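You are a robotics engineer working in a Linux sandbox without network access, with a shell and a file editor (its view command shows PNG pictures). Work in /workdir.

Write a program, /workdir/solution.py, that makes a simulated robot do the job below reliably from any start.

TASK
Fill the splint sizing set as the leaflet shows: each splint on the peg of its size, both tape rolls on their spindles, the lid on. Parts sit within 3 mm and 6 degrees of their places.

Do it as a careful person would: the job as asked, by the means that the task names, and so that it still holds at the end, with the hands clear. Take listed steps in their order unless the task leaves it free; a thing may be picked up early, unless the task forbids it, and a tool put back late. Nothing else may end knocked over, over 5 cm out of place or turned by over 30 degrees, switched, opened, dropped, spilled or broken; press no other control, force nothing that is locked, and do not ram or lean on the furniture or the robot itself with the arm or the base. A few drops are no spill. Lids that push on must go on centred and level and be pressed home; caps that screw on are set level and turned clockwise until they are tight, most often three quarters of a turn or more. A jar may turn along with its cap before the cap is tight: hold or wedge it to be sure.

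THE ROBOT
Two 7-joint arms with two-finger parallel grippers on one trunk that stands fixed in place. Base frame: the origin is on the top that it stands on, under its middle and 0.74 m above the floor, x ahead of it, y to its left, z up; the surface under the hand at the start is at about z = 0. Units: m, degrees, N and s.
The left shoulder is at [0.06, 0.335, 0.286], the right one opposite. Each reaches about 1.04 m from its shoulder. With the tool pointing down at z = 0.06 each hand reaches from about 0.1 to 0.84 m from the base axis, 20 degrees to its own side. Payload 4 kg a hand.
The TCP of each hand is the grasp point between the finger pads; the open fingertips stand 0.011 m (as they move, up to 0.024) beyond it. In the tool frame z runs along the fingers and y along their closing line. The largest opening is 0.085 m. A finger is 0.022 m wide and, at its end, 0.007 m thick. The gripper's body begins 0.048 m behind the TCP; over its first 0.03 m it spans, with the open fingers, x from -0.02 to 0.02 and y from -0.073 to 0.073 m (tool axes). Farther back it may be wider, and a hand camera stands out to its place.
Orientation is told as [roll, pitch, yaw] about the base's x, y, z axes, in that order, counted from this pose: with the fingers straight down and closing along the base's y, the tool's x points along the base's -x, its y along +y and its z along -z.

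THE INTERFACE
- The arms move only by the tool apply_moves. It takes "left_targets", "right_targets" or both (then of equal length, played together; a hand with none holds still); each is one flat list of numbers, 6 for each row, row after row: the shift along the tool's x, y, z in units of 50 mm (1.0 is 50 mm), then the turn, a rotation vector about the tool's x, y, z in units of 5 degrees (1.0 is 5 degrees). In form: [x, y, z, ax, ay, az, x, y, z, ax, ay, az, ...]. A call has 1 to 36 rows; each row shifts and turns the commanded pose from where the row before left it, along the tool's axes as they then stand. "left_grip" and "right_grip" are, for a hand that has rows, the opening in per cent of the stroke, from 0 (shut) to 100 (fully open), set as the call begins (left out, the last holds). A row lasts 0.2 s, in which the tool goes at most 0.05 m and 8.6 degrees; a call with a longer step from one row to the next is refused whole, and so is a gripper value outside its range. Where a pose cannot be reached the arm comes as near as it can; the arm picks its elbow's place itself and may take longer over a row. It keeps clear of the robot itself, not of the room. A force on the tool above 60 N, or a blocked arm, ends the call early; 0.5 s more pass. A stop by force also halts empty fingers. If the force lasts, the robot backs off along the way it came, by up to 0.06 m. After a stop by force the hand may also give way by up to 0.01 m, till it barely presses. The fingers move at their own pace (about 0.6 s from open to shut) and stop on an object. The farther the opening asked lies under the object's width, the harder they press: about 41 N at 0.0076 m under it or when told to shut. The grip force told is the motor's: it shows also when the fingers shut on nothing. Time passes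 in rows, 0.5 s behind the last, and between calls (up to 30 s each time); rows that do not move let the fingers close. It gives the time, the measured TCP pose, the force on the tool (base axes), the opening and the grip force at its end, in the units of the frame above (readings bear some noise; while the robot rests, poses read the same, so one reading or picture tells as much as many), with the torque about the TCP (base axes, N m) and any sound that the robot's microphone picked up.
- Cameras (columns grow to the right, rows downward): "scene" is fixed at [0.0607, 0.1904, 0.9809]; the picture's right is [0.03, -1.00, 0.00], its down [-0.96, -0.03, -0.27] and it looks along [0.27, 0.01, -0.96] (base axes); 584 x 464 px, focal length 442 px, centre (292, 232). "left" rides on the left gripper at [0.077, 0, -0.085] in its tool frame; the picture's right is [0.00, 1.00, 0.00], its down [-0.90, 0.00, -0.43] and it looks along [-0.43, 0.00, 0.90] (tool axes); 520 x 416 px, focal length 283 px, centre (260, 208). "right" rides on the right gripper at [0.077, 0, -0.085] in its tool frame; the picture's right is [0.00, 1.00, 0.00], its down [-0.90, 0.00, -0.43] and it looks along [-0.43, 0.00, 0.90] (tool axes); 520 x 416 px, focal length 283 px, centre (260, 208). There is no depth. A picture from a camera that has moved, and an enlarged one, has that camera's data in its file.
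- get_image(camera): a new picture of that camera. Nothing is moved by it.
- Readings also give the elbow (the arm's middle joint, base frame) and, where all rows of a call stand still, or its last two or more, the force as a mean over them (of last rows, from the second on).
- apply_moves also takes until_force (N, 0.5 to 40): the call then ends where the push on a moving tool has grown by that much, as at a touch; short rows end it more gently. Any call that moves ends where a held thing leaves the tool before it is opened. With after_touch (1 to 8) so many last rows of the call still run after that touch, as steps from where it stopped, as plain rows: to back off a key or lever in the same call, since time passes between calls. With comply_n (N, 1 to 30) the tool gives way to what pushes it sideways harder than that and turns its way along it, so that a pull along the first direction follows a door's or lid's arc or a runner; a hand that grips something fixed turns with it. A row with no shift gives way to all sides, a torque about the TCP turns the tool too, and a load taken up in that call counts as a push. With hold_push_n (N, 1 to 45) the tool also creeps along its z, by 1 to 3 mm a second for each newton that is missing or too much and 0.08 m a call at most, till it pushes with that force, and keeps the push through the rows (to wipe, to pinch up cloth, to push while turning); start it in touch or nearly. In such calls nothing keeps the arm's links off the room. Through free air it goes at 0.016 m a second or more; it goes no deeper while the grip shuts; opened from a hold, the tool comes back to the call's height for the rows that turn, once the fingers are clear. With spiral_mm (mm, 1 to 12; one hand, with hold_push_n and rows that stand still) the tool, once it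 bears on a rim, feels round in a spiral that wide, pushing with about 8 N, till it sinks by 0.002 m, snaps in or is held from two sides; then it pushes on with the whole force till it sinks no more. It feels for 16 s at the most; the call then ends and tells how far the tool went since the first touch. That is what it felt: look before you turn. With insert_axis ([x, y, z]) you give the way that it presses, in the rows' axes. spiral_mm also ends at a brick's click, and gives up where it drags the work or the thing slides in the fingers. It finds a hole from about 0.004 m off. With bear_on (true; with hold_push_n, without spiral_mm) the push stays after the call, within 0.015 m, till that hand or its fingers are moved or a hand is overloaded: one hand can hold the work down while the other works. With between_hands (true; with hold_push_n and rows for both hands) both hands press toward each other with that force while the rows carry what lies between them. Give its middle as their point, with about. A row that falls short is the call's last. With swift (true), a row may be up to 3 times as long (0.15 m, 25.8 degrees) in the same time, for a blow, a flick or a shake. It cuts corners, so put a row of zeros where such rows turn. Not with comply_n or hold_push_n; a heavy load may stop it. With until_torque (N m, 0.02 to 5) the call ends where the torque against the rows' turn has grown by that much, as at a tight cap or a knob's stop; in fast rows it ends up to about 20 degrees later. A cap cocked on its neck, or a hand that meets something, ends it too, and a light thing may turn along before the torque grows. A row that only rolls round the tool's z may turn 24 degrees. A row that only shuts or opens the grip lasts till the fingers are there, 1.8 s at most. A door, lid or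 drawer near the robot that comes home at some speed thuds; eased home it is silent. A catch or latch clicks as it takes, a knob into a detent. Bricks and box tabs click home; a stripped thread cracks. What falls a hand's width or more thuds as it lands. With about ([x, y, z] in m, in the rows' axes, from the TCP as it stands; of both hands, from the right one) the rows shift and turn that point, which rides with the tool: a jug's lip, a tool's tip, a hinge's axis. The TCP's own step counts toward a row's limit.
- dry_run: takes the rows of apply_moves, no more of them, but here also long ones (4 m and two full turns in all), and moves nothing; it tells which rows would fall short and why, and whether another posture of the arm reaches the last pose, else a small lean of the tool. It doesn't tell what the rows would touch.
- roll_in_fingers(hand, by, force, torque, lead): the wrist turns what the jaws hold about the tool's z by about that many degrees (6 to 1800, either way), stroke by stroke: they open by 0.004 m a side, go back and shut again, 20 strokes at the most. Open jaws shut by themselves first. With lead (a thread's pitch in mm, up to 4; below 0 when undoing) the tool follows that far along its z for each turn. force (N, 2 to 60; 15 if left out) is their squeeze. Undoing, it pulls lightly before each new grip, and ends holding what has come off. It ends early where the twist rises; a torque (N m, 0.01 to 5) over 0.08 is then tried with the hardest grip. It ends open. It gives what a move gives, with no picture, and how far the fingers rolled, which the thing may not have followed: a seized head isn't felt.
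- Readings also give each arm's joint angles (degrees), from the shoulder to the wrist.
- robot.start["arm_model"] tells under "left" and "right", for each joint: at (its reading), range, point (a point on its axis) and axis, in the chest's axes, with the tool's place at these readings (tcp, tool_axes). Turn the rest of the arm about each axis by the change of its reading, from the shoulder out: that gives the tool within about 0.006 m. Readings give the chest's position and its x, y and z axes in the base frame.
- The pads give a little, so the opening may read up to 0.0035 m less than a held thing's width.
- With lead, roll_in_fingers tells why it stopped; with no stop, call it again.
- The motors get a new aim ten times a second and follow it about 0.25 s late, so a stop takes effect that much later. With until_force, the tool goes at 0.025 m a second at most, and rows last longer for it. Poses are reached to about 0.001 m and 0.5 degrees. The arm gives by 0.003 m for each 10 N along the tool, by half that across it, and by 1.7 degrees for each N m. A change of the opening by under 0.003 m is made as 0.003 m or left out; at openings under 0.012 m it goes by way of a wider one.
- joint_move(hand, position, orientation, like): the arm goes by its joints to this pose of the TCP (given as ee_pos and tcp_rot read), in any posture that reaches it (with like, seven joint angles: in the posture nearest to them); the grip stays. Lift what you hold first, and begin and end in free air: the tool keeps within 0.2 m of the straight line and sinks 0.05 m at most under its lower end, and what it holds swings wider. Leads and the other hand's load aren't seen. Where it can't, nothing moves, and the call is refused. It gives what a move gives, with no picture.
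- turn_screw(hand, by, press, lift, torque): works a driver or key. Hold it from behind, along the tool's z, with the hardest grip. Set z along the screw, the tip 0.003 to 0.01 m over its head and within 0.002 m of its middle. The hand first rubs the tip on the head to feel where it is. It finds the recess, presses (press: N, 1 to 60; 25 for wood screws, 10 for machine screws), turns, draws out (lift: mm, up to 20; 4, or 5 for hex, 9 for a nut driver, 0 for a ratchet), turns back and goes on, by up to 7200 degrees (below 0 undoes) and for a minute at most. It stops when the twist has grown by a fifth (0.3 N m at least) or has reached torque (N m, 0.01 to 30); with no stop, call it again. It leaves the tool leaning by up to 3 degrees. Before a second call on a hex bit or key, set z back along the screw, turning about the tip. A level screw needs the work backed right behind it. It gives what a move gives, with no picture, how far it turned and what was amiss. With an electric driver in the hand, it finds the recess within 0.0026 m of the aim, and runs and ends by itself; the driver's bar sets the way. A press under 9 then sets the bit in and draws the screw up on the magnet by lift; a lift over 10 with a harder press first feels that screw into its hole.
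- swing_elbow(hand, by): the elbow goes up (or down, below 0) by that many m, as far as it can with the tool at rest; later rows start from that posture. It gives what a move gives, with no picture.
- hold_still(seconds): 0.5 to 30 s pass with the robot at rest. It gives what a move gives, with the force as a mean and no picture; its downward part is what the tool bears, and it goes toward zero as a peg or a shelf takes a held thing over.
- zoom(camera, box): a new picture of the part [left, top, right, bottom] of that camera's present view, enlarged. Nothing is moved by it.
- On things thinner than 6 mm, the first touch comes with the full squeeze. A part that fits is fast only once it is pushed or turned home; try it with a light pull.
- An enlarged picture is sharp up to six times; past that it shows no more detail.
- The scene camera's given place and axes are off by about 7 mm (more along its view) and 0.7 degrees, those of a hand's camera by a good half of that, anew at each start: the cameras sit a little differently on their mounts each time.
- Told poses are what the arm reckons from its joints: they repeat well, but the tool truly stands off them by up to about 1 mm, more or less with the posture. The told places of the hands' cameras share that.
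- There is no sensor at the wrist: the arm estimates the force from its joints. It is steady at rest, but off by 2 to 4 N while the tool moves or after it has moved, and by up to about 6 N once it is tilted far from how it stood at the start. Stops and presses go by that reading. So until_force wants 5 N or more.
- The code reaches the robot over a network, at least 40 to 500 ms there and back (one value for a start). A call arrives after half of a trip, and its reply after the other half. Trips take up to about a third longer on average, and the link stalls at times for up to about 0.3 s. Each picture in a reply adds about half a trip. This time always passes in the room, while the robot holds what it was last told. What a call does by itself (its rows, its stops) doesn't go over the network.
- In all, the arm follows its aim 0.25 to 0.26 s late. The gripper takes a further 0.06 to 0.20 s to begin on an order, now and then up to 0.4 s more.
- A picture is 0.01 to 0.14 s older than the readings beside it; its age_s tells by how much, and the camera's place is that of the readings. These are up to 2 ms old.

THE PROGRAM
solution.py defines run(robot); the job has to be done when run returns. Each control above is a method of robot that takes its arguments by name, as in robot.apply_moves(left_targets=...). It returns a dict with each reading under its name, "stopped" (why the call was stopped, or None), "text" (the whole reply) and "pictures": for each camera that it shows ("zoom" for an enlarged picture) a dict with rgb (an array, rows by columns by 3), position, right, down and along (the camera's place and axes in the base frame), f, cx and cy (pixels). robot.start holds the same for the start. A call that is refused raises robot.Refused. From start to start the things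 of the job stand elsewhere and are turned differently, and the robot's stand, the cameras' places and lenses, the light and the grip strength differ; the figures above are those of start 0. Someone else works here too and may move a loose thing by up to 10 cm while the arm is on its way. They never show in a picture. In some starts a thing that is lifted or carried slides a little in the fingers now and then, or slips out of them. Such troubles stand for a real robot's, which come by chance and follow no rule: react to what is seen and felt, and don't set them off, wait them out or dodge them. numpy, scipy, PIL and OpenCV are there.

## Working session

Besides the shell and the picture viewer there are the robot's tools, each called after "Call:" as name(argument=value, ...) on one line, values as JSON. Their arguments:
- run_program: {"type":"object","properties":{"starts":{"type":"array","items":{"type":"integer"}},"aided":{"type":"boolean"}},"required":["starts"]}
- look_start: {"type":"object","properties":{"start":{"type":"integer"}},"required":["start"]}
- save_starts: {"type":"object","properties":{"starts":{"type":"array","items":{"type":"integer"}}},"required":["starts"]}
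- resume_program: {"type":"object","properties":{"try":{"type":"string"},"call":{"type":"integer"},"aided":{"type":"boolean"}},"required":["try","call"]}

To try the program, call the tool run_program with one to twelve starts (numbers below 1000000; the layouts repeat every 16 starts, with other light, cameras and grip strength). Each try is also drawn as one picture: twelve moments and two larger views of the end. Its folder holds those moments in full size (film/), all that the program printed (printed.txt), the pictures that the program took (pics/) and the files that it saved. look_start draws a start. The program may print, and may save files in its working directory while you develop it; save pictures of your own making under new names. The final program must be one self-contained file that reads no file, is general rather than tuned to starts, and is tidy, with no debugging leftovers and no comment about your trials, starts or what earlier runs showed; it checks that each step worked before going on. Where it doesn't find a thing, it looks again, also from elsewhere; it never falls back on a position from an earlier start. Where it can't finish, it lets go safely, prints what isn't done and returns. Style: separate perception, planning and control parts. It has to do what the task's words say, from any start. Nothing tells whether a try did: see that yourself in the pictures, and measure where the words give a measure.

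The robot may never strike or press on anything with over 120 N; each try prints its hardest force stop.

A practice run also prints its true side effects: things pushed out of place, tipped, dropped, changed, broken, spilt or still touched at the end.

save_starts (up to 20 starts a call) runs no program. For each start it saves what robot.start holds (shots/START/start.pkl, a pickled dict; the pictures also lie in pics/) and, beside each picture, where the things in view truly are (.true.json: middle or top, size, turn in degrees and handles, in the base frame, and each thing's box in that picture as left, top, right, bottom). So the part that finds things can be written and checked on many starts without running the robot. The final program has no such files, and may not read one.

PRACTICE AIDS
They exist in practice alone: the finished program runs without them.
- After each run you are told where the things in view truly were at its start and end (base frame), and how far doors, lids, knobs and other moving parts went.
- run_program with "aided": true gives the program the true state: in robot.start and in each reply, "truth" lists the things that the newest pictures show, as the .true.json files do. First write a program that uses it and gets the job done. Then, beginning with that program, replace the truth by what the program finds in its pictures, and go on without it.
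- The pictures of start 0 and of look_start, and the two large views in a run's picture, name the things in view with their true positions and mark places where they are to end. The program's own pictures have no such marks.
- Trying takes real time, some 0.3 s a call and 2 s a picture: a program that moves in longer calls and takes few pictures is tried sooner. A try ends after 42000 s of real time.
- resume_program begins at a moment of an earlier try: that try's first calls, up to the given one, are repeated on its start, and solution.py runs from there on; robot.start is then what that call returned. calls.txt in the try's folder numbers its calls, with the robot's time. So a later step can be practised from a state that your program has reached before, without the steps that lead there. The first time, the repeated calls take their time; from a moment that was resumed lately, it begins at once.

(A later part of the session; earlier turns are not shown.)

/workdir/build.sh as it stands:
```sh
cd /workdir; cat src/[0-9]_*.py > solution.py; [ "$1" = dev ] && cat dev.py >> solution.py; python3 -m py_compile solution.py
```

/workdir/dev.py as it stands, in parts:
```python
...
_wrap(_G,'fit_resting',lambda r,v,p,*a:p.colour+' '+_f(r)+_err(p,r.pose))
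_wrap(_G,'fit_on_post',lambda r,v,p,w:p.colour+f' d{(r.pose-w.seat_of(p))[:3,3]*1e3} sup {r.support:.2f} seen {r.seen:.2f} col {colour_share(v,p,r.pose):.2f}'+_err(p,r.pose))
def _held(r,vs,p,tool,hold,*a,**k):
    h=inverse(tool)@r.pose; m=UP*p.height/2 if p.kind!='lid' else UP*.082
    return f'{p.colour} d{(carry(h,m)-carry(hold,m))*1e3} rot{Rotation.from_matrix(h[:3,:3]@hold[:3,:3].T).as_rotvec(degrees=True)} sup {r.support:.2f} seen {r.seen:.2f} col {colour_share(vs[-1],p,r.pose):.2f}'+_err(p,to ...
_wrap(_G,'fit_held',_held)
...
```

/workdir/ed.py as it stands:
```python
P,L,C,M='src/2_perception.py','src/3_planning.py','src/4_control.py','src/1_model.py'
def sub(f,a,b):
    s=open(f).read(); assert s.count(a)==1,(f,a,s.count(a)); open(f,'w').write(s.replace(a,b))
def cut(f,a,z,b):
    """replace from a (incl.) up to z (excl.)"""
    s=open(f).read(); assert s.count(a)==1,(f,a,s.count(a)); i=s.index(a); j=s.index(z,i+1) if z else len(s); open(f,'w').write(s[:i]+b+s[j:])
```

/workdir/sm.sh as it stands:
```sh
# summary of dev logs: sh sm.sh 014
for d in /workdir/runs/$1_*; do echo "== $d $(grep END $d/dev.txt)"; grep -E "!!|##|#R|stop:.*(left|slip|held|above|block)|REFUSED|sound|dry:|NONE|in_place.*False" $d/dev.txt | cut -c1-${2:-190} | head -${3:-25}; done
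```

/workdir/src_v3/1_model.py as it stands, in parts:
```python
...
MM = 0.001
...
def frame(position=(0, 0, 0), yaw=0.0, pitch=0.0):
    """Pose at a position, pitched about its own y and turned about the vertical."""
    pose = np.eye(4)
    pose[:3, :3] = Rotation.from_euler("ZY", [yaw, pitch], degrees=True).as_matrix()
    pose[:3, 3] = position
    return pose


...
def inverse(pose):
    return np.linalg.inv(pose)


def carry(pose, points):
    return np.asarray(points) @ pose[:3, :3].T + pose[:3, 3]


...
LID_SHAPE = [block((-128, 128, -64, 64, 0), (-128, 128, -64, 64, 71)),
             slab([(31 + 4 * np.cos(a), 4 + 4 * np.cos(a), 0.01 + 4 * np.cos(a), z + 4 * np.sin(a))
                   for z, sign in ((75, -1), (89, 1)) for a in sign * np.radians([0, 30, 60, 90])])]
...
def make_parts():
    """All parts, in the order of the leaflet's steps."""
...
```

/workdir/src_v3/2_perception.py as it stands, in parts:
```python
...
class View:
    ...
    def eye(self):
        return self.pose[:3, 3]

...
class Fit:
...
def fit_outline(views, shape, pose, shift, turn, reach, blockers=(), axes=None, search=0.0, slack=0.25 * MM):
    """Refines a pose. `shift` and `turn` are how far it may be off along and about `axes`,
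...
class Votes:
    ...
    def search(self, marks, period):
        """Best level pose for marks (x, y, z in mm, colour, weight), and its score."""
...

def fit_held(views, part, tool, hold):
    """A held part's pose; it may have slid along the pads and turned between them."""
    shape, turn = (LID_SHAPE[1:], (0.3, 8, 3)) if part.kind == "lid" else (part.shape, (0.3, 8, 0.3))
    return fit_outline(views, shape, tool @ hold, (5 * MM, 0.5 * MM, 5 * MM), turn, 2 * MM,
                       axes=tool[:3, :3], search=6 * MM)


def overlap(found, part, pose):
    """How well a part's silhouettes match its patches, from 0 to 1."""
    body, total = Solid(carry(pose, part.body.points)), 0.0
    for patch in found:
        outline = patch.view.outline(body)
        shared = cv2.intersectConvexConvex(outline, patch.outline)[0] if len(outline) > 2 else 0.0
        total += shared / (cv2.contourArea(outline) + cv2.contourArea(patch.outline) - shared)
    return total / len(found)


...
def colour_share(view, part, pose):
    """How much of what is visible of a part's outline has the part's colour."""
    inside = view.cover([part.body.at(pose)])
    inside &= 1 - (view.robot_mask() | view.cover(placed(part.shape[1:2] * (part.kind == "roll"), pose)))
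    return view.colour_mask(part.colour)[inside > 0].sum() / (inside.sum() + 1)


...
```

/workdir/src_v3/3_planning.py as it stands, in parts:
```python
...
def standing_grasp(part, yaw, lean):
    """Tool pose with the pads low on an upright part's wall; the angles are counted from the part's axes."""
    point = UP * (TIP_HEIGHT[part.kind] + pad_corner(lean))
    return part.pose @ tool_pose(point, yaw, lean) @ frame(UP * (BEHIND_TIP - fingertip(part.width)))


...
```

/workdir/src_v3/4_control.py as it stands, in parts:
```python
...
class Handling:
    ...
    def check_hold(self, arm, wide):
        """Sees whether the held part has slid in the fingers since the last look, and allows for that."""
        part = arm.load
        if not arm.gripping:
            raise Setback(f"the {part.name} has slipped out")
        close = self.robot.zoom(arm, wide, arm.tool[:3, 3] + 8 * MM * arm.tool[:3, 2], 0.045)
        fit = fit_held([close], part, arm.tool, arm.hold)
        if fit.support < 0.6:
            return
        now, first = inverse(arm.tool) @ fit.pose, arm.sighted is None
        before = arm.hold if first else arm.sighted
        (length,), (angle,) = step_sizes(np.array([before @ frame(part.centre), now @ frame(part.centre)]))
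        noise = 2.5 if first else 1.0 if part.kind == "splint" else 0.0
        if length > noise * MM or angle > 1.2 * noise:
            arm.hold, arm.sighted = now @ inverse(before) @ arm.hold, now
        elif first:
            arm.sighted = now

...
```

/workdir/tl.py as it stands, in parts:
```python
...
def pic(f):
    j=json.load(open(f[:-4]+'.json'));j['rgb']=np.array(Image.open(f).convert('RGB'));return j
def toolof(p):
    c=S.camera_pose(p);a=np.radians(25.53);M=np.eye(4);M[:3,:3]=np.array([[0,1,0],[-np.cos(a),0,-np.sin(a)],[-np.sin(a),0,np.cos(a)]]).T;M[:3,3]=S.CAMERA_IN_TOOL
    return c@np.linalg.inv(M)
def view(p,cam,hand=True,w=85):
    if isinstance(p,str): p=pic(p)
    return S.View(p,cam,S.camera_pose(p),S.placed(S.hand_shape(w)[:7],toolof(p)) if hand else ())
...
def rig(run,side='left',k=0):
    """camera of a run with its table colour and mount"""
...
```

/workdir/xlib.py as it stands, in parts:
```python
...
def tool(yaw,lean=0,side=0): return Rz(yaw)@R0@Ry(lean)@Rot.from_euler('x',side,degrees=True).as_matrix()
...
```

```bash
cd /workdir && cat runs/01[5-7]_*/dev.txt | grep fit_held | grep -v navy | python3 -c "
import sys,re,numpy as np,collections
D=collections.defaultdict(list)
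for l in sys.stdin:
    m=re.search(r'fit_held (\w+) d\[(.*?)\] rot\[(.*?)\] sup (\S+) seen (\S+) col (\S+)(.*)',l)
    d=np.array(m[2].split(),float); r=np.array(m[3].split(),float)
    D[m[1]].append((float(m[4]),*d,*r))
    if np.linalg.norm(d)>2 or np.linalg.norm(r)>2.5 or float(m[4])<.6: print(l.strip()[:170])
for k,v in D.items():
    v=np.array(v); print(k,len(v),np.percentile(v[:,0],[0,10,50,90]).round(2),v[:,1:].mean(0).round(1),v[:,1:].std(0).round(1))
"
```

```text
[633s c556] fit_held white d[ 0.9  0.  -2.9] rot[ 0.  -1.1  0. ] sup 0.93 seen 0.49 col 0.61 | true-est [-0.5 -0.7  2.6] y-2 tilt 0/0
[132s c89] fit_held green d[-2.1  0.1  1.2] rot[ 0.1  1.4 -0. ] sup 0.84 seen 0.57 col 0.94 | true-est [ 0.1  0.5 -0.1] y0 tilt 0/0
[348s c291] fit_held white d[-0.4 -0.1 -2.9] rot[-0.   0.4  0. ] sup 1.00 seen 0.47 col 0.73 | true-est [-0.5 -1.1  3.6] y-2 tilt 1/0
[184s c131] fit_held green d[ 0.4  0.  -2.7] rot[-0.  -1.3 -0. ] sup 0.95 seen 0.48 col 0.92 | true-est [ 0.4 -0.5  2.8] y-2 tilt 1/0
[247s c177] fit_held blue d[-1.5  0.  -1.8] rot[-0.  -0.7 -0. ] sup 1.00 seen 0.53 col 0.81 | true-est [-0.6  0.6  3.2] y-1 tilt 0/0
[270s c198] fit_held purple d[-1.4  0.2  1.7] rot[ 0.3  0.7 -0. ] sup 0.97 seen 0.58 col 0.95 | true-est [-0.8  0.1  0.1] y1 tilt 0/0
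[282s c205] fit_held purple d[-1.9  0.2  1.9] rot[0.2 1.5 0. ] sup 0.93 seen 0.51 col 0.88 | true-est [0.6 0.4 0.5] y11 tilt 0/0
[301s c222] fit_held purple d[-1.6  0.2  2. ] rot[ 0.2  1.1 -0. ] sup 0.91 seen 0.59 col 0.88 | true-est [ 0.2 -0.3  0.1] y-1 tilt 0/0
[359s c249] fit_held purple d[-0.4  0.2  1.3] rot[ 0.1 -2.5 -0. ] sup 0.71 seen 0.58 col 0.94 | true-est [ 0.3 -0.3  0.1] y-0 tilt 0/0
[82s c59] fit_held black d[-1.5 -0.2  1.6] rot[-0.3  0.4  0.1] sup 0.99 seen 0.55 col 0.82 | true-est [-0.1 -0.5 -0.1] y1 tilt 0/0
[79s c55] fit_held black d[-0.7  0.1 -2. ] rot[-0.   1.7  0. ] sup 0.94 seen 0.54 col 0.84 | true-est [0.7 0.5 3. ] y-3 tilt 1/0
[246s c145] fit_held blue d[-2.2 -0.1  1.1] rot[-0.3 -0.1  0. ] sup 0.97 seen 0.58 col 0.94 | true-est [-0.2 -1.2  0. ] y0 tilt 0/0
[254s c151] fit_held blue d[-2.  -0.   0.8] rot[-0.4 -0.5  0. ] sup 1.00 seen 0.56 col 0.82 | true-est [-2.3 -0.3  1.2] y0 tilt 0/0
[165s c155] fit_held purple d[ 1.7 -0.3 -1.3] rot[ 0.1 -1.8 -0. ] sup 0.88 seen 0.55 col 0.91 | true-est [-0.   0.4  0.1] y1 tilt 0/0
[372s c334] fit_held white d[ 2.3 -0.2 -1.9] rot[-0.   0.7 -0. ] sup 0.79 seen 0.50 col 0.66 | true-est [ 0.6 -0.6  0.4] y0 tilt 0/0
[284s c239] fit_held orange d[ 0.5  0.  -2.1] rot[-0. -2. -0.] sup 0.87 seen 0.47 col 0.88 | true-est [0.4 0.4 1.9] y1 tilt 0/0
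black 41 [0.78 0.89 0.95 0.99] [-0.4  0.   0.5 -0.1 -0.6  0. ] [0.6 0.1 0.8 0.2 0.7 0. ]
green 38 [0.8  0.86 0.95 0.98] [-0.5 -0.1  0.6 -0.1 -0.5  0. ] [0.5 0.1 0.7 0.2 0.5 0. ]
blue 31 [0.86 0.91 0.97 1.  ] [-0.4  0.   0.2  0.1 -0.7  0. ] [0.8 0.1 0.7 0.2 0.6 0. ]
purple 38 [0.71 0.9  0.96 1.  ] [-0.3  0.   0.5  0.  -0.7  0. ] [0.7 0.1 0.7 0.2 0.8 0. ]
red 36 [0.78 0.9  0.98 1.  ] [-0.2  0.   0.6  0.  -0.7  0. ] [0.4 0.1 0.6 0.1 0.4 0. ]
orange 40 [0.85 0.93 0.96 0.98] [-0.2  0.   0.2  0.  -0.8  0. ] [0.4 0.1 0.6 0.1 0.5 0. ]
yellow 39 [0.83 0.93 0.96 1.  ] [-0.1  0.   0.3  0.  -0.7 -0. ] [0.5 0.1 0.4 0.1 0.3 0. ]
white 32 [0.7  0.85 0.97 1.  ] [ 0.5  0.  -0.6  0.  -0.8 -0. ] [0.6 0.1 0.8 0.1 0.6 0. ]
tape 64 [0.93 0.97 0.99 1.  ] [ 0.   0.   0.1 -0.  -0.   0. ] [0.3 0.1 0.3 0.1 0.2 0. ]
```

```bash
cd /workdir && python3 - <<'EOF'
from ed import *
cut(P,'def fit_held(','def overlap(','''def fit_held(view, part, tool, hold):
    """A held part's pose; it may have slid along the pads and turned between them."""
    shape, turn = (LID_SHAPE[1:], (0.3, 8, 3)) if part.kind == "lid" else (part.shape, (0.3, 8, 0.3))
    best = Fit(tool @ hold, -1.0, 0.0)
    for across, along in ((0, 0), (0, 5), (0, 11), (0, -5), (6, 3), (-6, 3)):
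        guess = tool @ frame((across * MM, 0, along * MM)) @ hold
        fit = fit_outline([view], shape, guess, (5 * MM, 0.5 * MM, 5 * MM), turn, 2 * MM,
                          axes=tool[:3, :3], search=6 * MM)
        if fit.support > best.support + 0.1:
            best = fit
        if best.support > 0.9:
            break
    return best


''')
sub(C,'fit_held([close], part','fit_held(close, part')
sub('dev.py','def _held(r,vs,p,tool,hold,*a,**k):','def _held(r,v,p,tool,hold,*a,**k):')
sub('dev.py','colour_share(vs[-1],p,r.pose)','colour_share(v,p,r.pose)')
EOF
sh build.sh && cat > t18.py <<'EOF'
from tl import *
run='017_start12'; cam=rig(run,'left',0)
lid=S.make_parts()[-1]; lid.pose=np.eye(4)
hold=S.inverse(S.standing_grasp(lid,0,0))
from scipy.spatial.transform import Rotation as R
for n in (477,484,488,496):
    p=pic(f'runs/{run}/pics/{n}_zoom.png'); v=view(p,cam,True,16); tool=toolof(p)
    r=S.fit_held(v,lid,tool,hold)
    hh=S.inverse(tool)@r.pose; m=np.array([0,0,.082])
    print(n,(S.carry(hh,m)-S.carry(hold,m))*1e3,R.from_matrix(hh[:3,:3]@hold[:3,:3].T).as_rotvec(degrees=True).round(1),round(r.support,2),round(r.seen,2))
EOF
python3 t18.py
```

```text
477 [-0.578  -0.89    0.4364] [-0.  -1.1  0.4] 0.98 0.58
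484 [-0.2748 -0.8774  8.7956] [ 0.1 -0.9  0.8] 0.99 0.62
488 [-0.2417 -0.8807  8.7165] [ 0.1 -0.8  0.8] 0.98 0.62
496 [ 0.1234 -0.8761  8.4842] [ 0.1 -3.4  0.8] 0.99 0.62
```

```bash
cd /workdir && sh build.sh dev
```

```text
(no output)
```

Call:
run_program(starts=[32,34,36,37,39,41,43,44,45,46], aided=true)

```text
start 32: the program ran to its end; ended at 680 s after 449 calls; force stops 0; side effects: none; picture: runs/018_start32/film.png
truly, at the start (base frame, m): sizing stand middle [0.371, 0.223, 0.025], turned -139.0 degrees; white mallet splint middle [0.538, 0.343, 0.02], turned 27.0 degrees; yellow mallet splint middle [0.176, 0.169, 0.021], turned -171.0 degrees; orange mallet splint middle [0.296, -0.019, 0.022], turned -175.0 degrees; red mallet splint middle [0.552, 0.254, 0.023], turned 103.0 degrees; purple mallet splint middle [0.212, 0.108, 0.024], turned 89.0 degrees; blue mallet splint middle [0.134, 0.212, 0.025], turned -102.0 degrees; green mallet splint middle [0.497, 0.448, 0.026], turned -7.0 degrees; black mallet splint middle [0.273, 0.335, 0.027], turned -164.0 degrees; strapping tape roll middle [0.573, 0.48, 0.013], turned 120.0 degrees; strapping tape roll middle [0.166, 0.053, 0.013], turned 64.0 degrees; sizing set lid middle [0.46, 0.09, 0.047], turned -134.0 degrees; sizing set leaflet middle [0.593, -0.038, 0.133], turned -137.0 degrees
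truly, at the end (base frame, m): sizing stand middle [0.371, 0.224, 0.025], turned -139.0 degrees; white mallet splint middle [0.429, 0.312, 0.042], turned -139.0 degrees; yellow mallet splint middle [0.395, 0.282, 0.043], turned -139.0 degrees; orange mallet splint middle [0.36, 0.252, 0.044], turned -138.0 degrees; red mallet splint middle [0.325, 0.222, 0.045], turned -139.0 degrees; purple mallet splint middle [0.468, 0.268, 0.046], turned -139.0 degrees; blue mallet splint middle [0.433, 0.239, 0.047], turned -138.0 degrees; green mallet splint middle [0.398, 0.208, 0.048], turned -137.0 degrees; black mallet splint middle [0.363, 0.178, 0.049], turned -139.0 degrees; strapping tape roll middle [0.319, 0.141, 0.035], turned 101.0 degrees; strapping tape roll middle [0.282, 0.184, 0.035], turned 93.0 degrees; sizing set lid middle [0.372, 0.225, 0.061], turned -139.0 degrees; sizing set leaflet middle [0.593, -0.038, 0.133], turned -137.0 degrees; set sleeves carton middle [0.237, -0.414, 0.06], turned -133.0 degrees
The set is filled and closed.

start 34: the program ran to its end; ended at 570 s after 449 calls; force stops 0; side effects: none; picture: runs/018_start34/film.png
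truly, at the start (base frame, m): sizing stand middle [0.325, 0.267, 0.025], turned 0.0 degrees; white mallet splint middle [0.545, 0.361, 0.02], turned 2.0 degrees; yellow mallet splint middle [0.077, 0.044, 0.021], turned 175.0 degrees; orange mallet splint middle [0.132, -0.026, 0.022], turned 51.0 degrees; red mallet splint middle [0.544, 0.302, 0.023], turned -53.0 degrees; purple mallet splint middle [0.188, 0.145, 0.024], turned 52.0 degrees; blue mallet splint middle [0.227, 0.045, 0.025], turned -130.0 degrees; green mallet splint middle [0.616, 0.252, 0.026], turned -163.0 degrees; black mallet splint middle [0.472, 0.474, 0.027], turned 26.0 degrees; strapping tape roll middle [0.639, 0.317, 0.013], turned 63.0 degrees; strapping tape roll middle [0.143, 0.065, 0.013], turned -13.0 degrees; sizing set lid middle [0.467, 0.099, 0.047], turned -135.0 degrees; sizing set leaflet middle [0.579, -0.042, 0.133], turned -135.0 degrees
truly, at the end (base frame, m): sizing stand middle [0.325, 0.267, 0.025], turned 0.0 degrees; white mallet splint middle [0.224, 0.238, 0.042], turned 0.0 degrees; yellow mallet splint middle [0.269, 0.239, 0.043], turned 0.0 degrees; orange mallet splint middle [0.315, 0.238, 0.044], turned -1.0 degrees; red mallet splint middle [0.361, 0.238, 0.045], turned 0.0 degrees; purple mallet splint middle [0.223, 0.296, 0.046], turned 0.0 degrees; blue mallet splint middle [0.269, 0.297, 0.047], turned 1.0 degrees; green mallet splint middle [0.315, 0.296, 0.048], turned 0.0 degrees; black mallet splint middle [0.361, 0.297, 0.049], turned 1.0 degrees; strapping tape roll middle [0.418, 0.238, 0.035], turned 39.0 degrees; strapping tape roll middle [0.418, 0.297, 0.035], turned 29.0 degrees; sizing set lid middle [0.325, 0.267, 0.061],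 turned 1.0 degrees; set sleeves carton middle [0.237, -0.414, 0.06], turned -133.0 degrees; sizing set leaflet middle [0.579, -0.042, 0.133], turned -135.0 degrees
red splint (size 4): the fingers have missed the red splint (size 4)
The set is filled and closed.

start 36: the program ran to its end; ended at 569 s after 485 calls; force stops 0; side effects: none; picture: runs/018_start36/film.png
truly, at the start (base frame, m): sizing stand middle [0.355, 0.211, 0.025], turned -135.0 degrees; white mallet splint middle [0.512, 0.311, 0.02], turned 78.0 degrees; yellow mallet splint middle [0.251, 0.091, 0.021], turned 131.0 degrees; orange mallet splint middle [0.156, 0.032, 0.022], turned -22.0 degrees; red mallet splint middle [0.239, 0.41, 0.023], turned -121.0 degrees; purple mallet splint middle [0.21, 0.22, 0.024], turned -51.0 degrees; blue mallet splint middle [0.145, 0.181, 0.025], turned 170.0 degrees; green mallet splint middle [0.651, 0.237, 0.026], turned -98.0 degrees; black mallet splint middle [0.31, 0.388, 0.027], turned 7.0 degrees; strapping tape roll middle [0.463, 0.359, 0.013], turned -55.0 degrees; strapping tape roll middle [0.259, 0.332, 0.013], turned 179.0 degrees; sizing set lid middle [0.467, 0.099, 0.047], turned -135.0 degrees; sizing set leaflet middle [0.588, -0.04, 0.133], turned -133.0 degrees
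truly, at the end (base frame, m): sizing stand middle [0.354, 0.21, 0.025], turned -135.0 degrees; white mallet splint middle [0.406, 0.302, 0.042], turned -138.0 degrees; yellow mallet splint middle [0.375, 0.27, 0.043], turned -135.0 degrees; orange mallet splint middle [0.341, 0.237, 0.044], turned -135.0 degrees; red mallet splint middle [0.309, 0.205, 0.045], turned -135.0 degrees; purple mallet splint middle [0.448, 0.261, 0.046], turned -135.0 degrees; blue mallet splint middle [0.415, 0.228, 0.047], turned -135.0 degrees; green mallet splint middle [0.383, 0.196, 0.048], turned -136.0 degrees; black mallet splint middle [0.35, 0.163, 0.049], turned -135.0 degrees; strapping tape roll middle [0.309, 0.125, 0.035], turned -106.0 degrees; strapping tape roll middle [0.269, 0.166, 0.035], turned 140.0 degrees; sizing set lid middle [0.355, 0.211, 0.061], turned -135.0 degrees; sizing set leaflet middle [0.588, -0.04, 0.133], turned -133.0 degrees
green splint (size 7): the fingers have missed the green splint (size 7)
The set is filled and closed.

start 37: the program ran to its end; ended at 609 s after 466 calls; force stops 0; side effects: none; picture: runs/018_start37/film.png
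truly, at the start (base frame, m): sizing stand middle [0.37, 0.218, 0.025], turned -135.0 degrees; white mallet splint middle [0.655, 0.236, 0.02], turned -147.0 degrees; yellow mallet splint middle [0.219, 0.078, 0.021], turned 2.0 degrees; orange mallet splint middle [0.347, 0.007, 0.022], turned -93.0 degrees; red mallet splint middle [0.508, 0.36, 0.023], turned 1.0 degrees; purple mallet splint middle [0.068, 0.056, 0.024], turned -103.0 degrees; blue mallet splint middle [0.308, 0.327, 0.025], turned 27.0 degrees; green mallet splint middle [0.516, 0.451, 0.026], turned 53.0 degrees; black mallet splint middle [0.355, 0.528, 0.027], turned 33.0 degrees; strapping tape roll middle [0.586, 0.287, 0.013], turned 125.0 degrees; strapping tape roll middle [0.221, 0.236, 0.013], turned -56.0 degrees; sizing set lid middle [0.492, 0.125, 0.047], turned -133.0 degrees; sizing set leaflet middle [0.618, -0.011, 0.133], turned -137.0 degrees
truly, at the end (base frame, m): sizing stand middle [0.37, 0.218, 0.025], turned -135.0 degrees; white mallet splint middle [0.423, 0.31, 0.042], turned -135.0 degrees; yellow mallet splint middle [0.39, 0.278, 0.043], turned -135.0 degrees; orange mallet splint middle [0.357, 0.245, 0.044], turned -136.0 degrees; red mallet splint middle [0.324, 0.212, 0.045], turned -135.0 degrees; purple mallet splint middle [0.463, 0.269, 0.046], turned -135.0 degrees; blue mallet splint middle [0.431, 0.236, 0.047], turned -135.0 degrees; green mallet splint middle [0.398, 0.204, 0.048], turned -135.0 degrees; black mallet splint middle [0.366, 0.171, 0.049], turned -135.0 degrees; strapping tape roll middle [0.284, 0.173, 0.035], turned 50.0 degrees; strapping tape roll middle [0.324, 0.132, 0.035], turned -83.0 degrees; sizing set lid middle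 [0.37, 0.218, 0.061], turned -136.0 degrees; sizing set leaflet middle [0.618, -0.011, 0.133], turned -137.0 degrees; set sleeves carton middle [0.237, -0.414, 0.06], turned -133.0 degrees
The set is filled and closed.

start 39: the program ran to its end; ended at 693 s after 479 calls; force stops 0; side effects: none; picture: runs/018_start39/film.png
truly, at the start (base frame, m): sizing stand middle [0.325, 0.27, 0.025], turned -137.0 degrees; white mallet splint middle [0.548, 0.357, 0.02], turned 28.0 degrees; yellow mallet splint middle [0.168, 0.339, 0.021], turned -27.0 degrees; orange mallet splint middle [0.039, 0.115, 0.022], turned -159.0 degrees; red mallet splint middle [0.552, 0.561, 0.023], turned -179.0 degrees; purple mallet splint middle [0.093, 0.216, 0.024], turned -75.0 degrees; blue mallet splint middle [0.263, -0.035, 0.025], turned -86.0 degrees; green mallet splint middle [0.511, 0.467, 0.026], turned 20.0 degrees; black mallet splint middle [0.601, 0.375, 0.027], turned -171.0 degrees; strapping tape roll middle [0.209, 0.029, 0.013], turned -5.0 degrees; sizing set lid middle [0.434, 0.14, 0.047], turned -139.0 degrees; sizing set leaflet middle [0.546, -0.02, 0.133], turned -137.0 degrees
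truly, at the end (base frame, m): sizing stand middle [0.325, 0.27, 0.025], turned -137.0 degrees; white mallet splint middle [0.381, 0.36, 0.042], turned -139.0 degrees; yellow mallet splint middle [0.348, 0.329, 0.043], turned -136.0 degrees; orange mallet splint middle [0.314, 0.297, 0.044], turned -135.0 degrees; red mallet splint middle [0.28, 0.266, 0.045], turned -137.0 degrees; purple mallet splint middle [0.42, 0.317, 0.046], turned -139.0 degrees; blue mallet splint middle [0.387, 0.287, 0.047], turned -136.0 degrees; green mallet splint middle [0.353, 0.255, 0.048], turned -136.0 degrees; black mallet splint middle [0.319, 0.223, 0.049], turned -137.0 degrees; strapping tape roll middle [0.237, 0.227, 0.035], turned 64.0 degrees; strapping tape roll middle [0.278, 0.185, 0.035], turned -3.0 degrees; sizing set lid middle [0.326, 0.27, 0.061], turned -137.0 degrees; sizing set leaflet middle [0.546, -0.02, 0.133], turned -137.0 degrees
lid: the right arm was stopped (stopped in row 5 (right hand): the held thing left the tool; the commanded pose is now the measured one)
The set is filled and closed.

start 41: the program ran to its end; ended at 545 s after 443 calls; force stops 0; side effects: none; picture: runs/018_start41/film.png
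truly, at the start (base frame, m): sizing stand middle [0.279, 0.314, 0.025], turned -57.0 degrees; white mallet splint middle [0.488, 0.359, 0.02], turned -21.0 degrees; yellow mallet splint middle [0.315, -0.036, 0.021], turned 120.0 degrees; orange mallet splint middle [0.084, 0.041, 0.022], turned 73.0 degrees; red mallet splint middle [0.424, 0.391, 0.023], turned 128.0 degrees; purple mallet splint middle [0.14, 0.208, 0.024], turned 13.0 degrees; blue mallet splint middle [0.123, -0.005, 0.025], turned -155.0 degrees; green mallet splint middle [0.613, 0.241, 0.026], turned -87.0 degrees; black mallet splint middle [0.55, 0.543, 0.027], turned 60.0 degrees; strapping tape roll middle [0.546, 0.288, 0.013], turned 81.0 degrees; strapping tape roll middle [0.217, 0.156, 0.013], turned -18.0 degrees; sizing set lid middle [0.413, 0.114, 0.047], turned -138.0 degrees; sizing set leaflet middle [0.599, -0.023, 0.133], turned -135.0 degrees
truly, at the end (base frame, m): sizing stand middle [0.279, 0.314, 0.025], turned -57.0 degrees; white mallet splint middle [0.2, 0.385, 0.042], turned -56.0 degrees; yellow mallet splint middle [0.225, 0.346, 0.043], turned -57.0 degrees; orange mallet splint middle [0.25, 0.308, 0.044], turned -58.0 degrees; red mallet splint middle [0.275, 0.269, 0.045], turned -57.0 degrees; purple mallet splint middle [0.249, 0.417, 0.046], turned -57.0 degrees; blue mallet splint middle [0.274, 0.378, 0.047], turned -58.0 degrees; green mallet splint middle [0.299, 0.339, 0.048], turned -57.0 degrees; black mallet splint middle [0.324, 0.301, 0.049], turned -56.0 degrees; strapping tape roll middle [0.306, 0.221, 0.035], turned 90.0 degrees; strapping tape roll middle [0.354, 0.252, 0.035], turned -63.0 degrees; sizing set lid middle [0.28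, 0.314, 0.061], turned -57.0 degrees
black splint (size 8): the fingers have missed the black splint (size 8)
The set is filled and closed.

start 43: the program ran to its end; ended at 667 s after 446 calls; force stops 0; side effects: none; picture: runs/018_start43/film.png
truly, at the start (base frame, m): sizing stand middle [0.244, 0.2, 0.025], turned 151.0 degrees; white mallet splint middle [0.378, 0.593, 0.02], turned 92.0 degrees; yellow mallet splint middle [0.34, 0.343, 0.021], turned 34.0 degrees; orange mallet splint middle [0.215, 0.047, 0.022], turned 145.0 degrees; red mallet splint middle [0.396, 0.278, 0.023], turned -18.0 degrees; purple mallet splint middle [0.248, -0.032, 0.024], turned -43.0 degrees; blue mallet splint middle [0.151, -0.064, 0.025], turned 13.0 degrees; green mallet splint middle [0.606, 0.345, 0.026], turned 15.0 degrees; black mallet splint middle [0.459, 0.475, 0.027], turned 148.0 degrees; strapping tape roll middle [0.455, 0.348, 0.013], turned 166.0 degrees; strapping tape roll middle [0.319, -0.08, 0.013], turned -114.0 degrees; sizing set lid middle [0.486, 0.113, 0.047], turned -133.0 degrees; sizing set leaflet middle [0.592, -0.038, 0.133], turned -135.0 degrees
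truly, at the end (base frame, m): sizing stand middle [0.244, 0.2, 0.025], turned 151.0 degrees; white mallet splint middle [0.347, 0.175, 0.042], turned 151.0 degrees; yellow mallet splint middle [0.306, 0.198, 0.043], turned 151.0 degrees; orange mallet splint middle [0.266, 0.22, 0.044], turned 151.0 degrees; red mallet splint middle [0.226, 0.242, 0.045], turned 152.0 degrees; purple mallet splint middle [0.32, 0.124, 0.046], turned 152.0 degrees; blue mallet splint middle [0.279, 0.147, 0.047], turned 151.0 degrees; green mallet splint middle [0.239, 0.169, 0.048], turned 149.0 degrees; black mallet splint middle [0.198, 0.191, 0.049], turned 151.0 degrees; strapping tape roll middle [0.149, 0.219, 0.035], turned 11.0 degrees; strapping tape roll middle [0.176, 0.27, 0.035], turned -124.0 degrees; sizing set lid middle [0.244, 0.2, 0.061], turned -29.0 degrees; sizing set leaflet middle [0.592, -0.038, 0.133], turned -135.0 degrees
white splint (size 1): the left arm was stopped (stopped in row 5 (left hand): the held thing left the tool; the commanded pose is now the measured one)
The set is filled and closed.

start 44: the program ran to its end; ended at 777 s after 615 calls; force stops 1, the hardest at 67 N; side effects: carton was pushed out of place; picture: runs/018_start44/film.png
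truly, at the start (base frame, m): sizing stand middle [0.35, 0.188, 0.025], turned 64.0 degrees; white mallet splint middle [0.572, 0.069, 0.02], turned 161.0 degrees; yellow mallet splint middle [0.192, 0.238, 0.021], turned -24.0 degrees; orange mallet splint middle [0.19, 0.032, 0.022], turned 13.0 degrees; red mallet splint middle [0.583, -0.106, 0.023], turned -112.0 degrees; purple mallet splint middle [0.041, -0.082, 0.024], turned -98.0 degrees; blue mallet splint middle [0.222, -0.013, 0.025], turned -169.0 degrees; green mallet splint middle [0.505, 0.057, 0.026], turned 168.0 degrees; black mallet splint middle [0.701, 0.112, 0.027], turned 94.0 degrees; strapping tape roll middle [0.633, 0.145, 0.013], turned -91.0 degrees; strapping tape roll middle [0.127, 0.002, 0.013], turned 17.0 degrees; sizing set lid middle [0.35, -0.11, 0.047], turned 180.0 degrees; sizing set leaflet middle [0.356, -0.294, 0.133], turned 178.0 degrees
truly, at the end (base frame, m): sizing stand middle [0.35, 0.188, 0.025], turned 64.0 degrees; white mallet splint middle [0.332, 0.084, 0.042], turned 65.0 degrees; yellow mallet splint middle [0.352, 0.126, 0.043], turned 64.0 degrees; orange mallet splint middle [0.371, 0.167, 0.044], turned 64.0 degrees; red mallet splint middle [0.392, 0.209, 0.045], turned 64.0 degrees; purple mallet splint middle [0.279, 0.11, 0.046], turned 63.0 degrees; blue mallet splint middle [0.3, 0.151, 0.047], turned 64.0 degrees; green mallet splint middle [0.319, 0.192, 0.048], turned 62.0 degrees; black mallet splint middle [0.339, 0.233, 0.049], turned 65.0 degrees; strapping tape roll middle [0.364, 0.285, 0.035], turned -56.0 degrees; strapping tape roll middle [0.416, 0.26, 0.035], turned -56.0 degrees; sizing set lid middle [0.35, 0.188, 0.061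], turned -115.0 degrees; sizing set leaflet middle [0.356, -0.294, 0.133], turned 178.0 degrees
black splint (size 8): the left arm was stopped (stopped in row 2 (left hand): the held thing left the tool; the commanded pose is now the measured one)
black splint (size 8): no hand can take the black splint (size 8)
black splint (size 8): no hand can take the black splint (size 8)
black splint (size 8): no hand can take the black splint (size 8)
black splint (size 8): no hand can take the black splint (size 8)
black splint (size 8): no hand can take the black splint (size 8)
black splint (size 8): no hand can take the black splint (size 8)
black splint (size 8): no hand can take the black splint (size 8)
black splint (size 8): no hand can take the black splint (size 8)
black splint (size 8): no hand can take the black splint (size 8)
black splint (size 8): no hand can take the black splint (size 8)
black splint (size 8): no hand can take the black splint (size 8)
The set is filled and closed.

start 45: the program ran to its end; ended at 687 s after 650 calls; force stops 0; side effects: none; picture: runs/018_start45/film.png
truly, at the start (base frame, m): sizing stand middle [0.335, 0.204, 0.025], turned -134.0 degrees; white mallet splint middle [0.52, 0.27, 0.02], turned 151.0 degrees; yellow mallet splint middle [0.119, 0.212, 0.021], turned -117.0 degrees; orange mallet splint middle [0.176, 0.285, 0.022], turned 43.0 degrees; red mallet splint middle [0.416, 0.395, 0.023], turned 95.0 degrees; purple mallet splint middle [0.2, 0.066, 0.024], turned -68.0 degrees; blue mallet splint middle [0.271, 0.349, 0.025], turned 67.0 degrees; green mallet splint middle [0.596, 0.242, 0.026], turned -146.0 degrees; black mallet splint middle [0.531, 0.536, 0.027], turned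 3.0 degrees; strapping tape roll middle [0.629, 0.332, 0.013], turned -31.0 degrees; strapping tape roll middle [0.156, -0.008, 0.013], turned 118.0 degrees; sizing set lid middle [0.459, 0.11, 0.047], turned -135.0 degrees; sizing set leaflet middle [0.595, -0.031, 0.133], turned -134.0 degrees
truly, at the end (base frame, m): sizing stand middle [0.335, 0.204, 0.025], turned -134.0 degrees; white mallet splint middle [0.387, 0.297, 0.042], turned -134.0 degrees; yellow mallet splint middle [0.355, 0.265, 0.043], turned -135.0 degrees; orange mallet splint middle [0.323, 0.231, 0.044], turned -135.0 degrees; red mallet splint middle [0.336, 0.334, 0.012], turned -62.0 degrees; purple mallet splint middle [0.428, 0.256, 0.046], turned -134.0 degrees; blue mallet splint middle [0.397, 0.223, 0.047], turned -135.0 degrees; green mallet splint middle [0.364, 0.19, 0.048], turned -135.0 degrees; black mallet splint middle [0.332, 0.158, 0.049], turned -135.0 degrees; strapping tape roll middle [0.25, 0.158, 0.035], turned -138.0 degrees; strapping tape roll middle [0.291, 0.118, 0.035], turned 164.0 degrees; sizing set lid middle [0.459, 0.11, 0.047], turned -135.0 degrees; set sleeves carton middle [0.237, -0.414, 0.06], turned -133.0 degrees; sizing set leaflet middle [0.595, -0.031, 0.133], turned -134.0 degrees
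e 4): no hand can take the red splint (size 4)
red splint (size 4): no hand can take the red splint (size 4)
red splint (size 4): no hand can take the red splint (size 4)
red splint (size 4): no hand can take the red splint (size 4)
red splint (size 4): no hand can take the red splint (size 4)
red splint (size 4): no hand can take the red splint (size 4)
red splint (size 4): no hand can take the red splint (size 4)
red splint (size 4): no hand can take the red splint (size 4)
red splint (size 4): no hand can take the red splint (size 4)
red splint (size 4): no hand can take the red splint (size 4)
red splint (size 4): no hand can take the red splint (size 4)
red splint (size 4): no hand can take the red splint (size 4)
red splint (size 4): no hand can take the red splint (size 4)
red splint (size 4): no hand can take the red splint (size 4)
red splint (size 4): no hand can take the red splint (size 4)
red splint (size 4): no hand can take the red splint (size 4)
red splint (size 4): no hand can take the red splint (size 4)
red splint (size 4): no hand can take the red splint (size 4)
red splint (size 4): no hand can take the red splint (size 4)
red splint (size 4): no hand can take the red splint (size 4)
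red splint (size 4): no hand can take the red splint (size 4)
red splint (size 4): no hand can take the red splint (size 4)
red splint (size 4): no hand can take the red splint (size 4)
red splint (size 4): no hand can take the red splint (size 4)
red splint (size 4): no hand can take the red splint (size 4)
red splint (size 4): no hand can take the red splint (size 4)
red splint (size 4): no hand can take the red splint (size 4)
red splint (size 4): no hand can take the red splint (size 4)
red splint (size 4): no hand can take the red splint (size 4)
red splint (size 4): no hand can take the red splint (size 4)
red splint (size 4): no hand can take the red splint (size 4)
red splint (size 4): no hand can take the red splint (size 4)
red splint (size 4): no hand can take the red splint (size 4)
red splint (size 4): no hand can take the red splint (size 4)
red splint (size 4): no hand can take the red splint (size 4)
red splint (size 4): no hand can take the red splint (size 4)
red splint (size 4): no hand can take the red splint (size 4)
red splint (size 4): no hand can take the red splint (size 4)
red splint (size 4): no hand can take the red splint (size 4)
red splint (size 4): no hand can take the red splint (size 4)
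Not done: red splint (size 4), lid

start 46: the program ran to its end; ended at 608 s after 412 calls; force stops 0; side effects: none; picture: runs/018_start46/film.png
truly, at the start (base frame, m): sizing stand middle [0.366, 0.222, 0.025], turned -132.0 degrees; white mallet splint middle [0.299, 0.297, 0.02], turned 39.0 degrees; yellow mallet splint middle [0.206, 0.091, 0.021], turned -144.0 degrees; orange mallet splint middle [0.308, -0.054, 0.022], turned -127.0 degrees; red mallet splint middle [0.578, 0.391, 0.023], turned 142.0 degrees; purple mallet splint middle [0.146, 0.204, 0.024], turned -64.0 degrees; blue mallet splint middle [0.217, -0.04, 0.025], turned 107.0 degrees; green mallet splint middle [0.686, 0.243, 0.026], turned -172.0 degrees; black mallet splint middle [0.591, 0.301, 0.027], turned -24.0 degrees; strapping tape roll middle [0.227, 0.352, 0.013], turned -33.0 degrees; strapping tape roll middle [0.237, -0.103, 0.013], turned -143.0 degrees; sizing set lid middle [0.482, 0.115, 0.047], turned -134.0 degrees; sizing set leaflet middle [0.593, -0.027, 0.133], turned -135.0 degrees
truly, at the end (base frame, m): sizing stand middle [0.366, 0.222, 0.025], turned -132.0 degrees; white mallet splint middle [0.414, 0.317, 0.042], turned -133.0 degrees; yellow mallet splint middle [0.383, 0.283, 0.043], turned -132.0 degrees; orange mallet splint middle [0.352, 0.249, 0.044], turned -132.0 degrees; red mallet splint middle [0.321, 0.215, 0.045], turned -132.0 degrees; purple mallet splint middle [0.457, 0.278, 0.046], turned -132.0 degrees; blue mallet splint middle [0.426, 0.243, 0.047], turned -131.0 degrees; green mallet splint middle [0.395, 0.209, 0.048], turned -133.0 degrees; black mallet splint middle [0.364, 0.176, 0.049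], turned -131.0 degrees; strapping tape roll middle [0.325, 0.134, 0.035], turned -21.0 degrees; strapping tape roll middle [0.282, 0.174, 0.035], turned -119.0 degrees; sizing set lid middle [0.366, 0.222, 0.061], turned -132.0 degrees; sizing set leaflet middle [0.593, -0.027, 0.133], turned -135.0 degrees
The set is filled and closed.
```

```bash
cd /workdir && for s in 34 36 41; do echo "=== $s"; grep -B12 -A12 "have missed" runs/018_start$s/dev.txt | cut -c1-170 | head -28; done
```

```text
=== 34
[247s c187] drive right [491. 271. 148.] y-150 l30 roll 53 elb 33
[247s c189] fit_resting red [544.  302.6   0. ] y-0.0 t0.0 sup 0.99 seen 1.00 | true-est [ 0.  -0.6  0.2] y-53 tilt 0/0
[247s c189] best_spin -53.8 max 13.2
[247s c189] spin_scores SPIN red post 0 off -9 elev 9 max 13.2 err -0.8
[247s c189] best_spin -53.7 max 14.0
[247s c189] transfer == red splint (size 4) left yaw -102 lean 0 spin 0 goal [360.8 239.   22. ] y0.3 t0.0
[254s c193] drive right [ 355. -278.  396.] y-170 l0 roll -0 elb 5
[259s c195] drive left [544. 303. 123.] y-102 l0 roll -87 elb 30
[259s c197] fit_resting red [544.  302.3   0. ] y-53.7 t0.0 sup 1.00 seen 1.00 | true-est [-0.  -0.3  0.2] y1 tilt 0/0
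[266s c200] feel_towards short -0.0 err[ 0.2  0.3 -0. ]
[267s c201] set_opening 18.9 -> 18.7 F 0.1
[268s c202] set_opening 34.4 -> 34.3 F 0.1
[268s c202]   !! advance the fingers have missed the red splint (size 4)
[270s c204] ## TRUTH moved red [544. 302.  23.] (-53.0, 0) -> [485. 338.  23.] -52.0 0
[270s c205] fit_resting red [484.2 337.4   0. ] y-53.7 t0.0 sup 1.00 seen 1.00 | true-est [0.8 0.6 0.2] y2 tilt 0/0
[270s c205] best_spin None max 0.2
[270s c205] spin_scores SPIN red post 0 off 173 elev 25 max 0.2 err None
[270s c205] best_spin None max 0.2
[274s c207] drive left [489. 335. 162.] y-30 l6 roll -147 elb 23
[274s c209] fit_resting red [484.  337.2   0. ] y-53.7 t0.0 sup 0.98 seen 1.00 | true-est [1.  0.8 0.2] y2 tilt 0/0
[274s c209] best_spin -52.0 max 10.9
[274s c209] spin_scores SPIN red post 0 off -67 elev 16 max 10.9 err -0.0
[274s c209] best_spin -52.0 max 10.9
[274s c209] transfer == red splint (size 4) left yaw -100 lean -0 spin 0 goal [360.8 239.   22. ] y0.3 t0.0
[278s c211] drive left [484. 337. 123.] y-100 l-0 roll -84 elb 27
=== 36
[122s c99] in_place black splint (size 8) True [ 0.3 -0.2  0. ] y2.9 t0.0
[126s c101] drive left [649. 227. 165.] y-90 l6 roll -93 elb 54
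[126s c103] fit_resting green [651.2 236.2   0. ] y-0.0 t0.0 sup 0.94 seen 1.00 | true-est [-0.2  0.8 -0.1] y-98 tilt 0/0
[126s c103] best_spin -97.2 max 5.6
[126s c103] spin_scores SPIN green post 0 off -82 elev 14 max 5.6 err 0.8
[126s c103] best_spin -97.2 max 5.6
[126s c103] transfer == green splint (size 7) left yaw -73 lean 0 spin 0 goal [382.1 196.2  22. ] y-135.4 t0.0
[128s c105] drive left [651. 236. 122.] y-73 l0 roll -103 elb 61
[128s c107] fit_resting green [651.  235.7   0. ] y-97.2 t0.0 sup 0.98 seen 1.00 | true-est [-0.   1.3 -0.1] y-1 tilt 0/0
[135s c110] feel_towards short -1.0 err[ 0.4 -0.2 -1. ]
[136s c111] set_opening 23.7 -> 23.8 F 0.0
[137s c112] set_opening 39.2 -> 39.6 F 0.1
[137s c112]   !! advance the fingers have missed the green splint (size 7)
[139s c114] ## TRUTH moved green [651. 237.  26.] (-98.0, 0) -> [568. 233.  26.] -100.0 0
[139s c115] fit_resting green [568.1 231.7   0. ] y-97.2 t0.0 sup 0.97 seen 1.00 | true-est [-0.1  1.3 -0.1] y-3 tilt 0/0
[139s c115] best_spin -99.2 max 4.6
[139s c115] spin_scores SPIN green post 0 off -119 elev 29 max 4.6 err 0.8
[139s c115] best_spin -99.2 max 4.6
[139s c115] transfer == green splint (size 7) left yaw -117 lean 0 spin 0 goal [382.1 196.2  22. ] y-135.4 t0.0
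[142s c117] drive left [568. 232. 122.] y-117 l0 roll -65 elb 34
[142s c119] fit_resting green [568.3 231.8   0. ] y-99.2 t0.0 sup 0.94 seen 1.00 | true-est [-0.3  1.2 -0.1] y-1 tilt 0/0
[149s c122] feel_towards short -0.7 err[-0.3  0.5 -0.7]
[150s c123] set_opening 23.7 -> 27.7 F 19.2
[150s c125] fit_held green d[-1.8  0.2 -0. ] rot[ 0.3  1.1 -0. ] sup 0.88 seen 0.56 col 0.91 | true-est [ 0.1  1.  -0.1] y-1 tilt 0/0
[156s c129] drive left [382. 196. 131.] y-153 l-0 roll -46 elb 4 w 27.7 F 18.4
=== 41
[63s c41] turn_joints left -> [27.4 34.8 -0.6 85.3 -5.6 56.8 60.2] want [26.9 34.9  0.  85.2 -6.  56.9 60.2] err[ 0.3 -0.4  0.4]
[63s c41] drive left [544. 545. 166.] y150 l6 roll 60 elb 7
[63s c43] fit_resting black [549.6 542.5   0. ] y-0.0 t0.0 sup 0.89 seen 1.00 | true-est [ 0.4  0.5 -0.1] y60 tilt 0/0
[63s c43] best_spin 60.1 max 14.9
[63s c43] spin_scores SPIN black post 0 off -2 elev 16 max 14.9 err 0.1
[63s c43] best_spin 60.2 max 15.5
[63s c43] transfer == black splint (size 8) left yaw -120 lean -8 spin 0 goal [323.8 300.4  22. ] y-57.0 t0.0
[67s c45] drive left [557. 555. 123.] y-120 l-8 roll -20 elb 54
[67s c47] fit_resting black [550. 543.   0.] y60.2 t0.0 sup 0.66 seen 1.00 | true-est [-0.   0.  -0.1] y-0 tilt 0/0
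[74s c50] feel_towards short 0.5 err[-0.  -0.   0.5]
[74s c51] set_opening 25.3 -> 25.2 F 0.1
[76s c52] set_opening 40.8 -> 41.1 F 0.0
[76s c52]   !! advance the fingers have missed the black splint (size 8)
[78s c54] ## TRUTH moved black [550. 543.  27.] (60.0, 0) -> [594. 578.  27.] 59.0 0
[78s c55] fit_resting black [594.3 577.7   0. ] y60.2 t0.0 sup 0.83 seen 1.00 | true-est [-0.3  0.3 -0.1] y-1 tilt 0/0
[78s c55] best_spin None max 0.5
[78s c55] spin_scores SPIN black post 0 off 119 elev 15 max 0.5 err None
[78s c55] best_spin None max 0.5
[82s c57] drive left [589. 580. 166.] y150 l6 roll 61 elb 7
[82s c59] fit_resting black [594.1 577.6   0. ] y60.2 t0.0 sup 0.87 seen 1.00 | true-est [-0.1  0.4 -0.1] y-1 tilt 0/0
[82s c59] best_spin 59.4 max 14.4
[82s c59] spin_scores SPIN black post 0 off 0 elev 15 max 14.4 err 0.4
[82s c59] best_spin 59.4 max 14.9
[82s c59] transfer == black splint (size 8) left yaw -103 lean -8 spin 0 goal [323.8 300.4  22. ] y-57.0 t0.0
[86s c61] drive left [597. 592. 123.] y-103 l-8 roll -35 elb 54
```

```bash
cd /workdir && sh sm.sh 018 170 14 | grep -v "no hand can"
```

```text
== /workdir/runs/018_start32 [678s c449] END cpu 20
[353s c216] in_place red splint (size 4) False [-0.3 -0.3  0. ] y-3.3 t0.0
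[384s c239] in_place red splint (size 4) False [-0.4 -0.5  0. ] y5.1 t0.0
[540s c342]   stop: apply_moves stopped in row 14 (left hand): the force on the tool changed by as much as was asked; the commanded pose now lies on the row's lin
[630s c415] in_place yellow splint (size 2) False [0. 0. 0.] y-4.3 t0.0
[630s c418] review #R flagged ['yellow']
== /workdir/runs/018_start34 [570s c449] END cpu 22
[268s c202]   !! advance the fingers have missed the red splint (size 4)
[270s c204] ## TRUTH moved red [544. 302.  23.] (-53.0, 0) -> [485. 338.  23.] -52.0 0
[467s c350]   stop: apply_moves stopped in row 14 (left hand): the force on the tool changed by as much as was asked; the commanded pose now lies on the row's lin
[537s c426] review #R flagged []
== /workdir/runs/018_start36 [568s c485] END cpu 22
[86s c64] in_place black splint (size 8) False [-0.  -0.6  0. ] y5.8 t0.0
[108s c83]   stop: apply_moves stopped in row 13 (left hand): the force on the tool changed by as much as was asked; the commanded pose now lies on the row's lin
[137s c112]   !! advance the fingers have missed the green splint (size 7)
[139s c114] ## TRUTH moved green [651. 237.  26.] (-98.0, 0) -> [568. 233.  26.] -100.0 0
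[431s c355] in_place white splint (size 1) False [-0.2  0.5  0. ] y3.2 t0.0
[534s c452] in_place white splint (size 1) False [0.1 0.2 0. ] y-3.1 t0.0
[534s c454] review #R flagged ['white']
== /workdir/runs/018_start37 [609s c466] END cpu 22
[575s c430] in_place red splint (size 4) False [ 0.  -0.1  0. ] y3.6 t0.0
[575s c435] review #R flagged ['red']
== /workdir/runs/018_start39 [692s c479] END cpu 20
[7s c5] ## TRUTH moved tape0 [209.  29.  13.] (-5.0, 0) -> [189. 440.  13.] 63.0 0
[308s c203] in_place red splint (size 4) False [ 0. -0.  0.] y-4.8 t0.0
[488s c318] in_place white splint (size 1) False [ 0.  -0.1  0. ] y9.6 t0.0
[553s c365]   stop: apply_moves stopped in row 14 (left hand): the force on the tool changed by as much as was asked; the commanded pose now lies on the row's lin
[613s c418] review #R flagged []
[635s c429]   stop: apply_moves stopped in row 5 (right hand): the held thing left the tool; the commanded pose is now the measured one
[635s c429]   !! advance the right arm was stopped (stopped in row 5 (right hand): the held thing left the tool; the commanded pose is now the measured one)
[655s c456] review #R flagged []
== /workdir/runs/018_start41 [544s c443] END cpu 20
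[76s c52]   !! advance the fingers have missed the black splint (size 8)
[78s c54] ## TRUTH moved black [550. 543.  27.] (60.0, 0) -> [594. 578.  27.] 59.0 0
[142s c110]   stop: apply_moves stopped in row 14 (left hand): the force on the tool changed by as much as was asked; the commanded pose now lies on the row's lin
[179s c139]   stop: apply_moves stopped in row 14 (left hand): the force on the tool changed by as much as was asked; the commanded pose now lies on the row's lin
[513s c420] review #R flagged []
== /workdir/runs/018_start43 [666s c446] END cpu 19
[444s c288]   stop: apply_moves stopped in row 5 (left hand): the held thing left the tool; the commanded pose is now the measured one
[444s c288]   !! advance the left arm was stopped (stopped in row 5 (left hand): the held thing left the tool; the commanded pose is now the measured one)
[488s c322] in_place white splint (size 1) False [0.1 0.2 0. ] y-17.7 t0.0
[624s c422] review #R flagged []
== /workdir/runs/018_start44 [776s c615] END cpu 53
[88s c63]   stop: apply_moves stopped in row 2 (left hand): the held thing left the tool; the commanded pose is now the measured one
[88s c63]   !! advance the left arm was stopped (stopped in row 2 (left hand): the held thing left the tool; the commanded pose is now the measured one)
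[374s c287]   stop: apply_moves stopped in row 20 (left hand): the force on the tool changed by as much as was asked; the commanded pose now lies on the row's lin
== /workdir/runs/018_start45 [682s c650] END cpu 106
[78s c57]   stop: apply_moves stopped in row 4 (left hand): the held thing left the tool; the commanded pose is now the measured one
[78s c57]   !! advance the left arm was stopped (stopped in row 4 (left hand): the held thing left the tool; the commanded pose is now the measured one)
[79s c60] ## TRUTH moved red [416. 395.  23.] (95.0, 0) -> [336. 334.  12.] -62.0 90
== /workdir/runs/018_start46 [607s c412] END cpu 18
[568s c389] review #R flagged []
```

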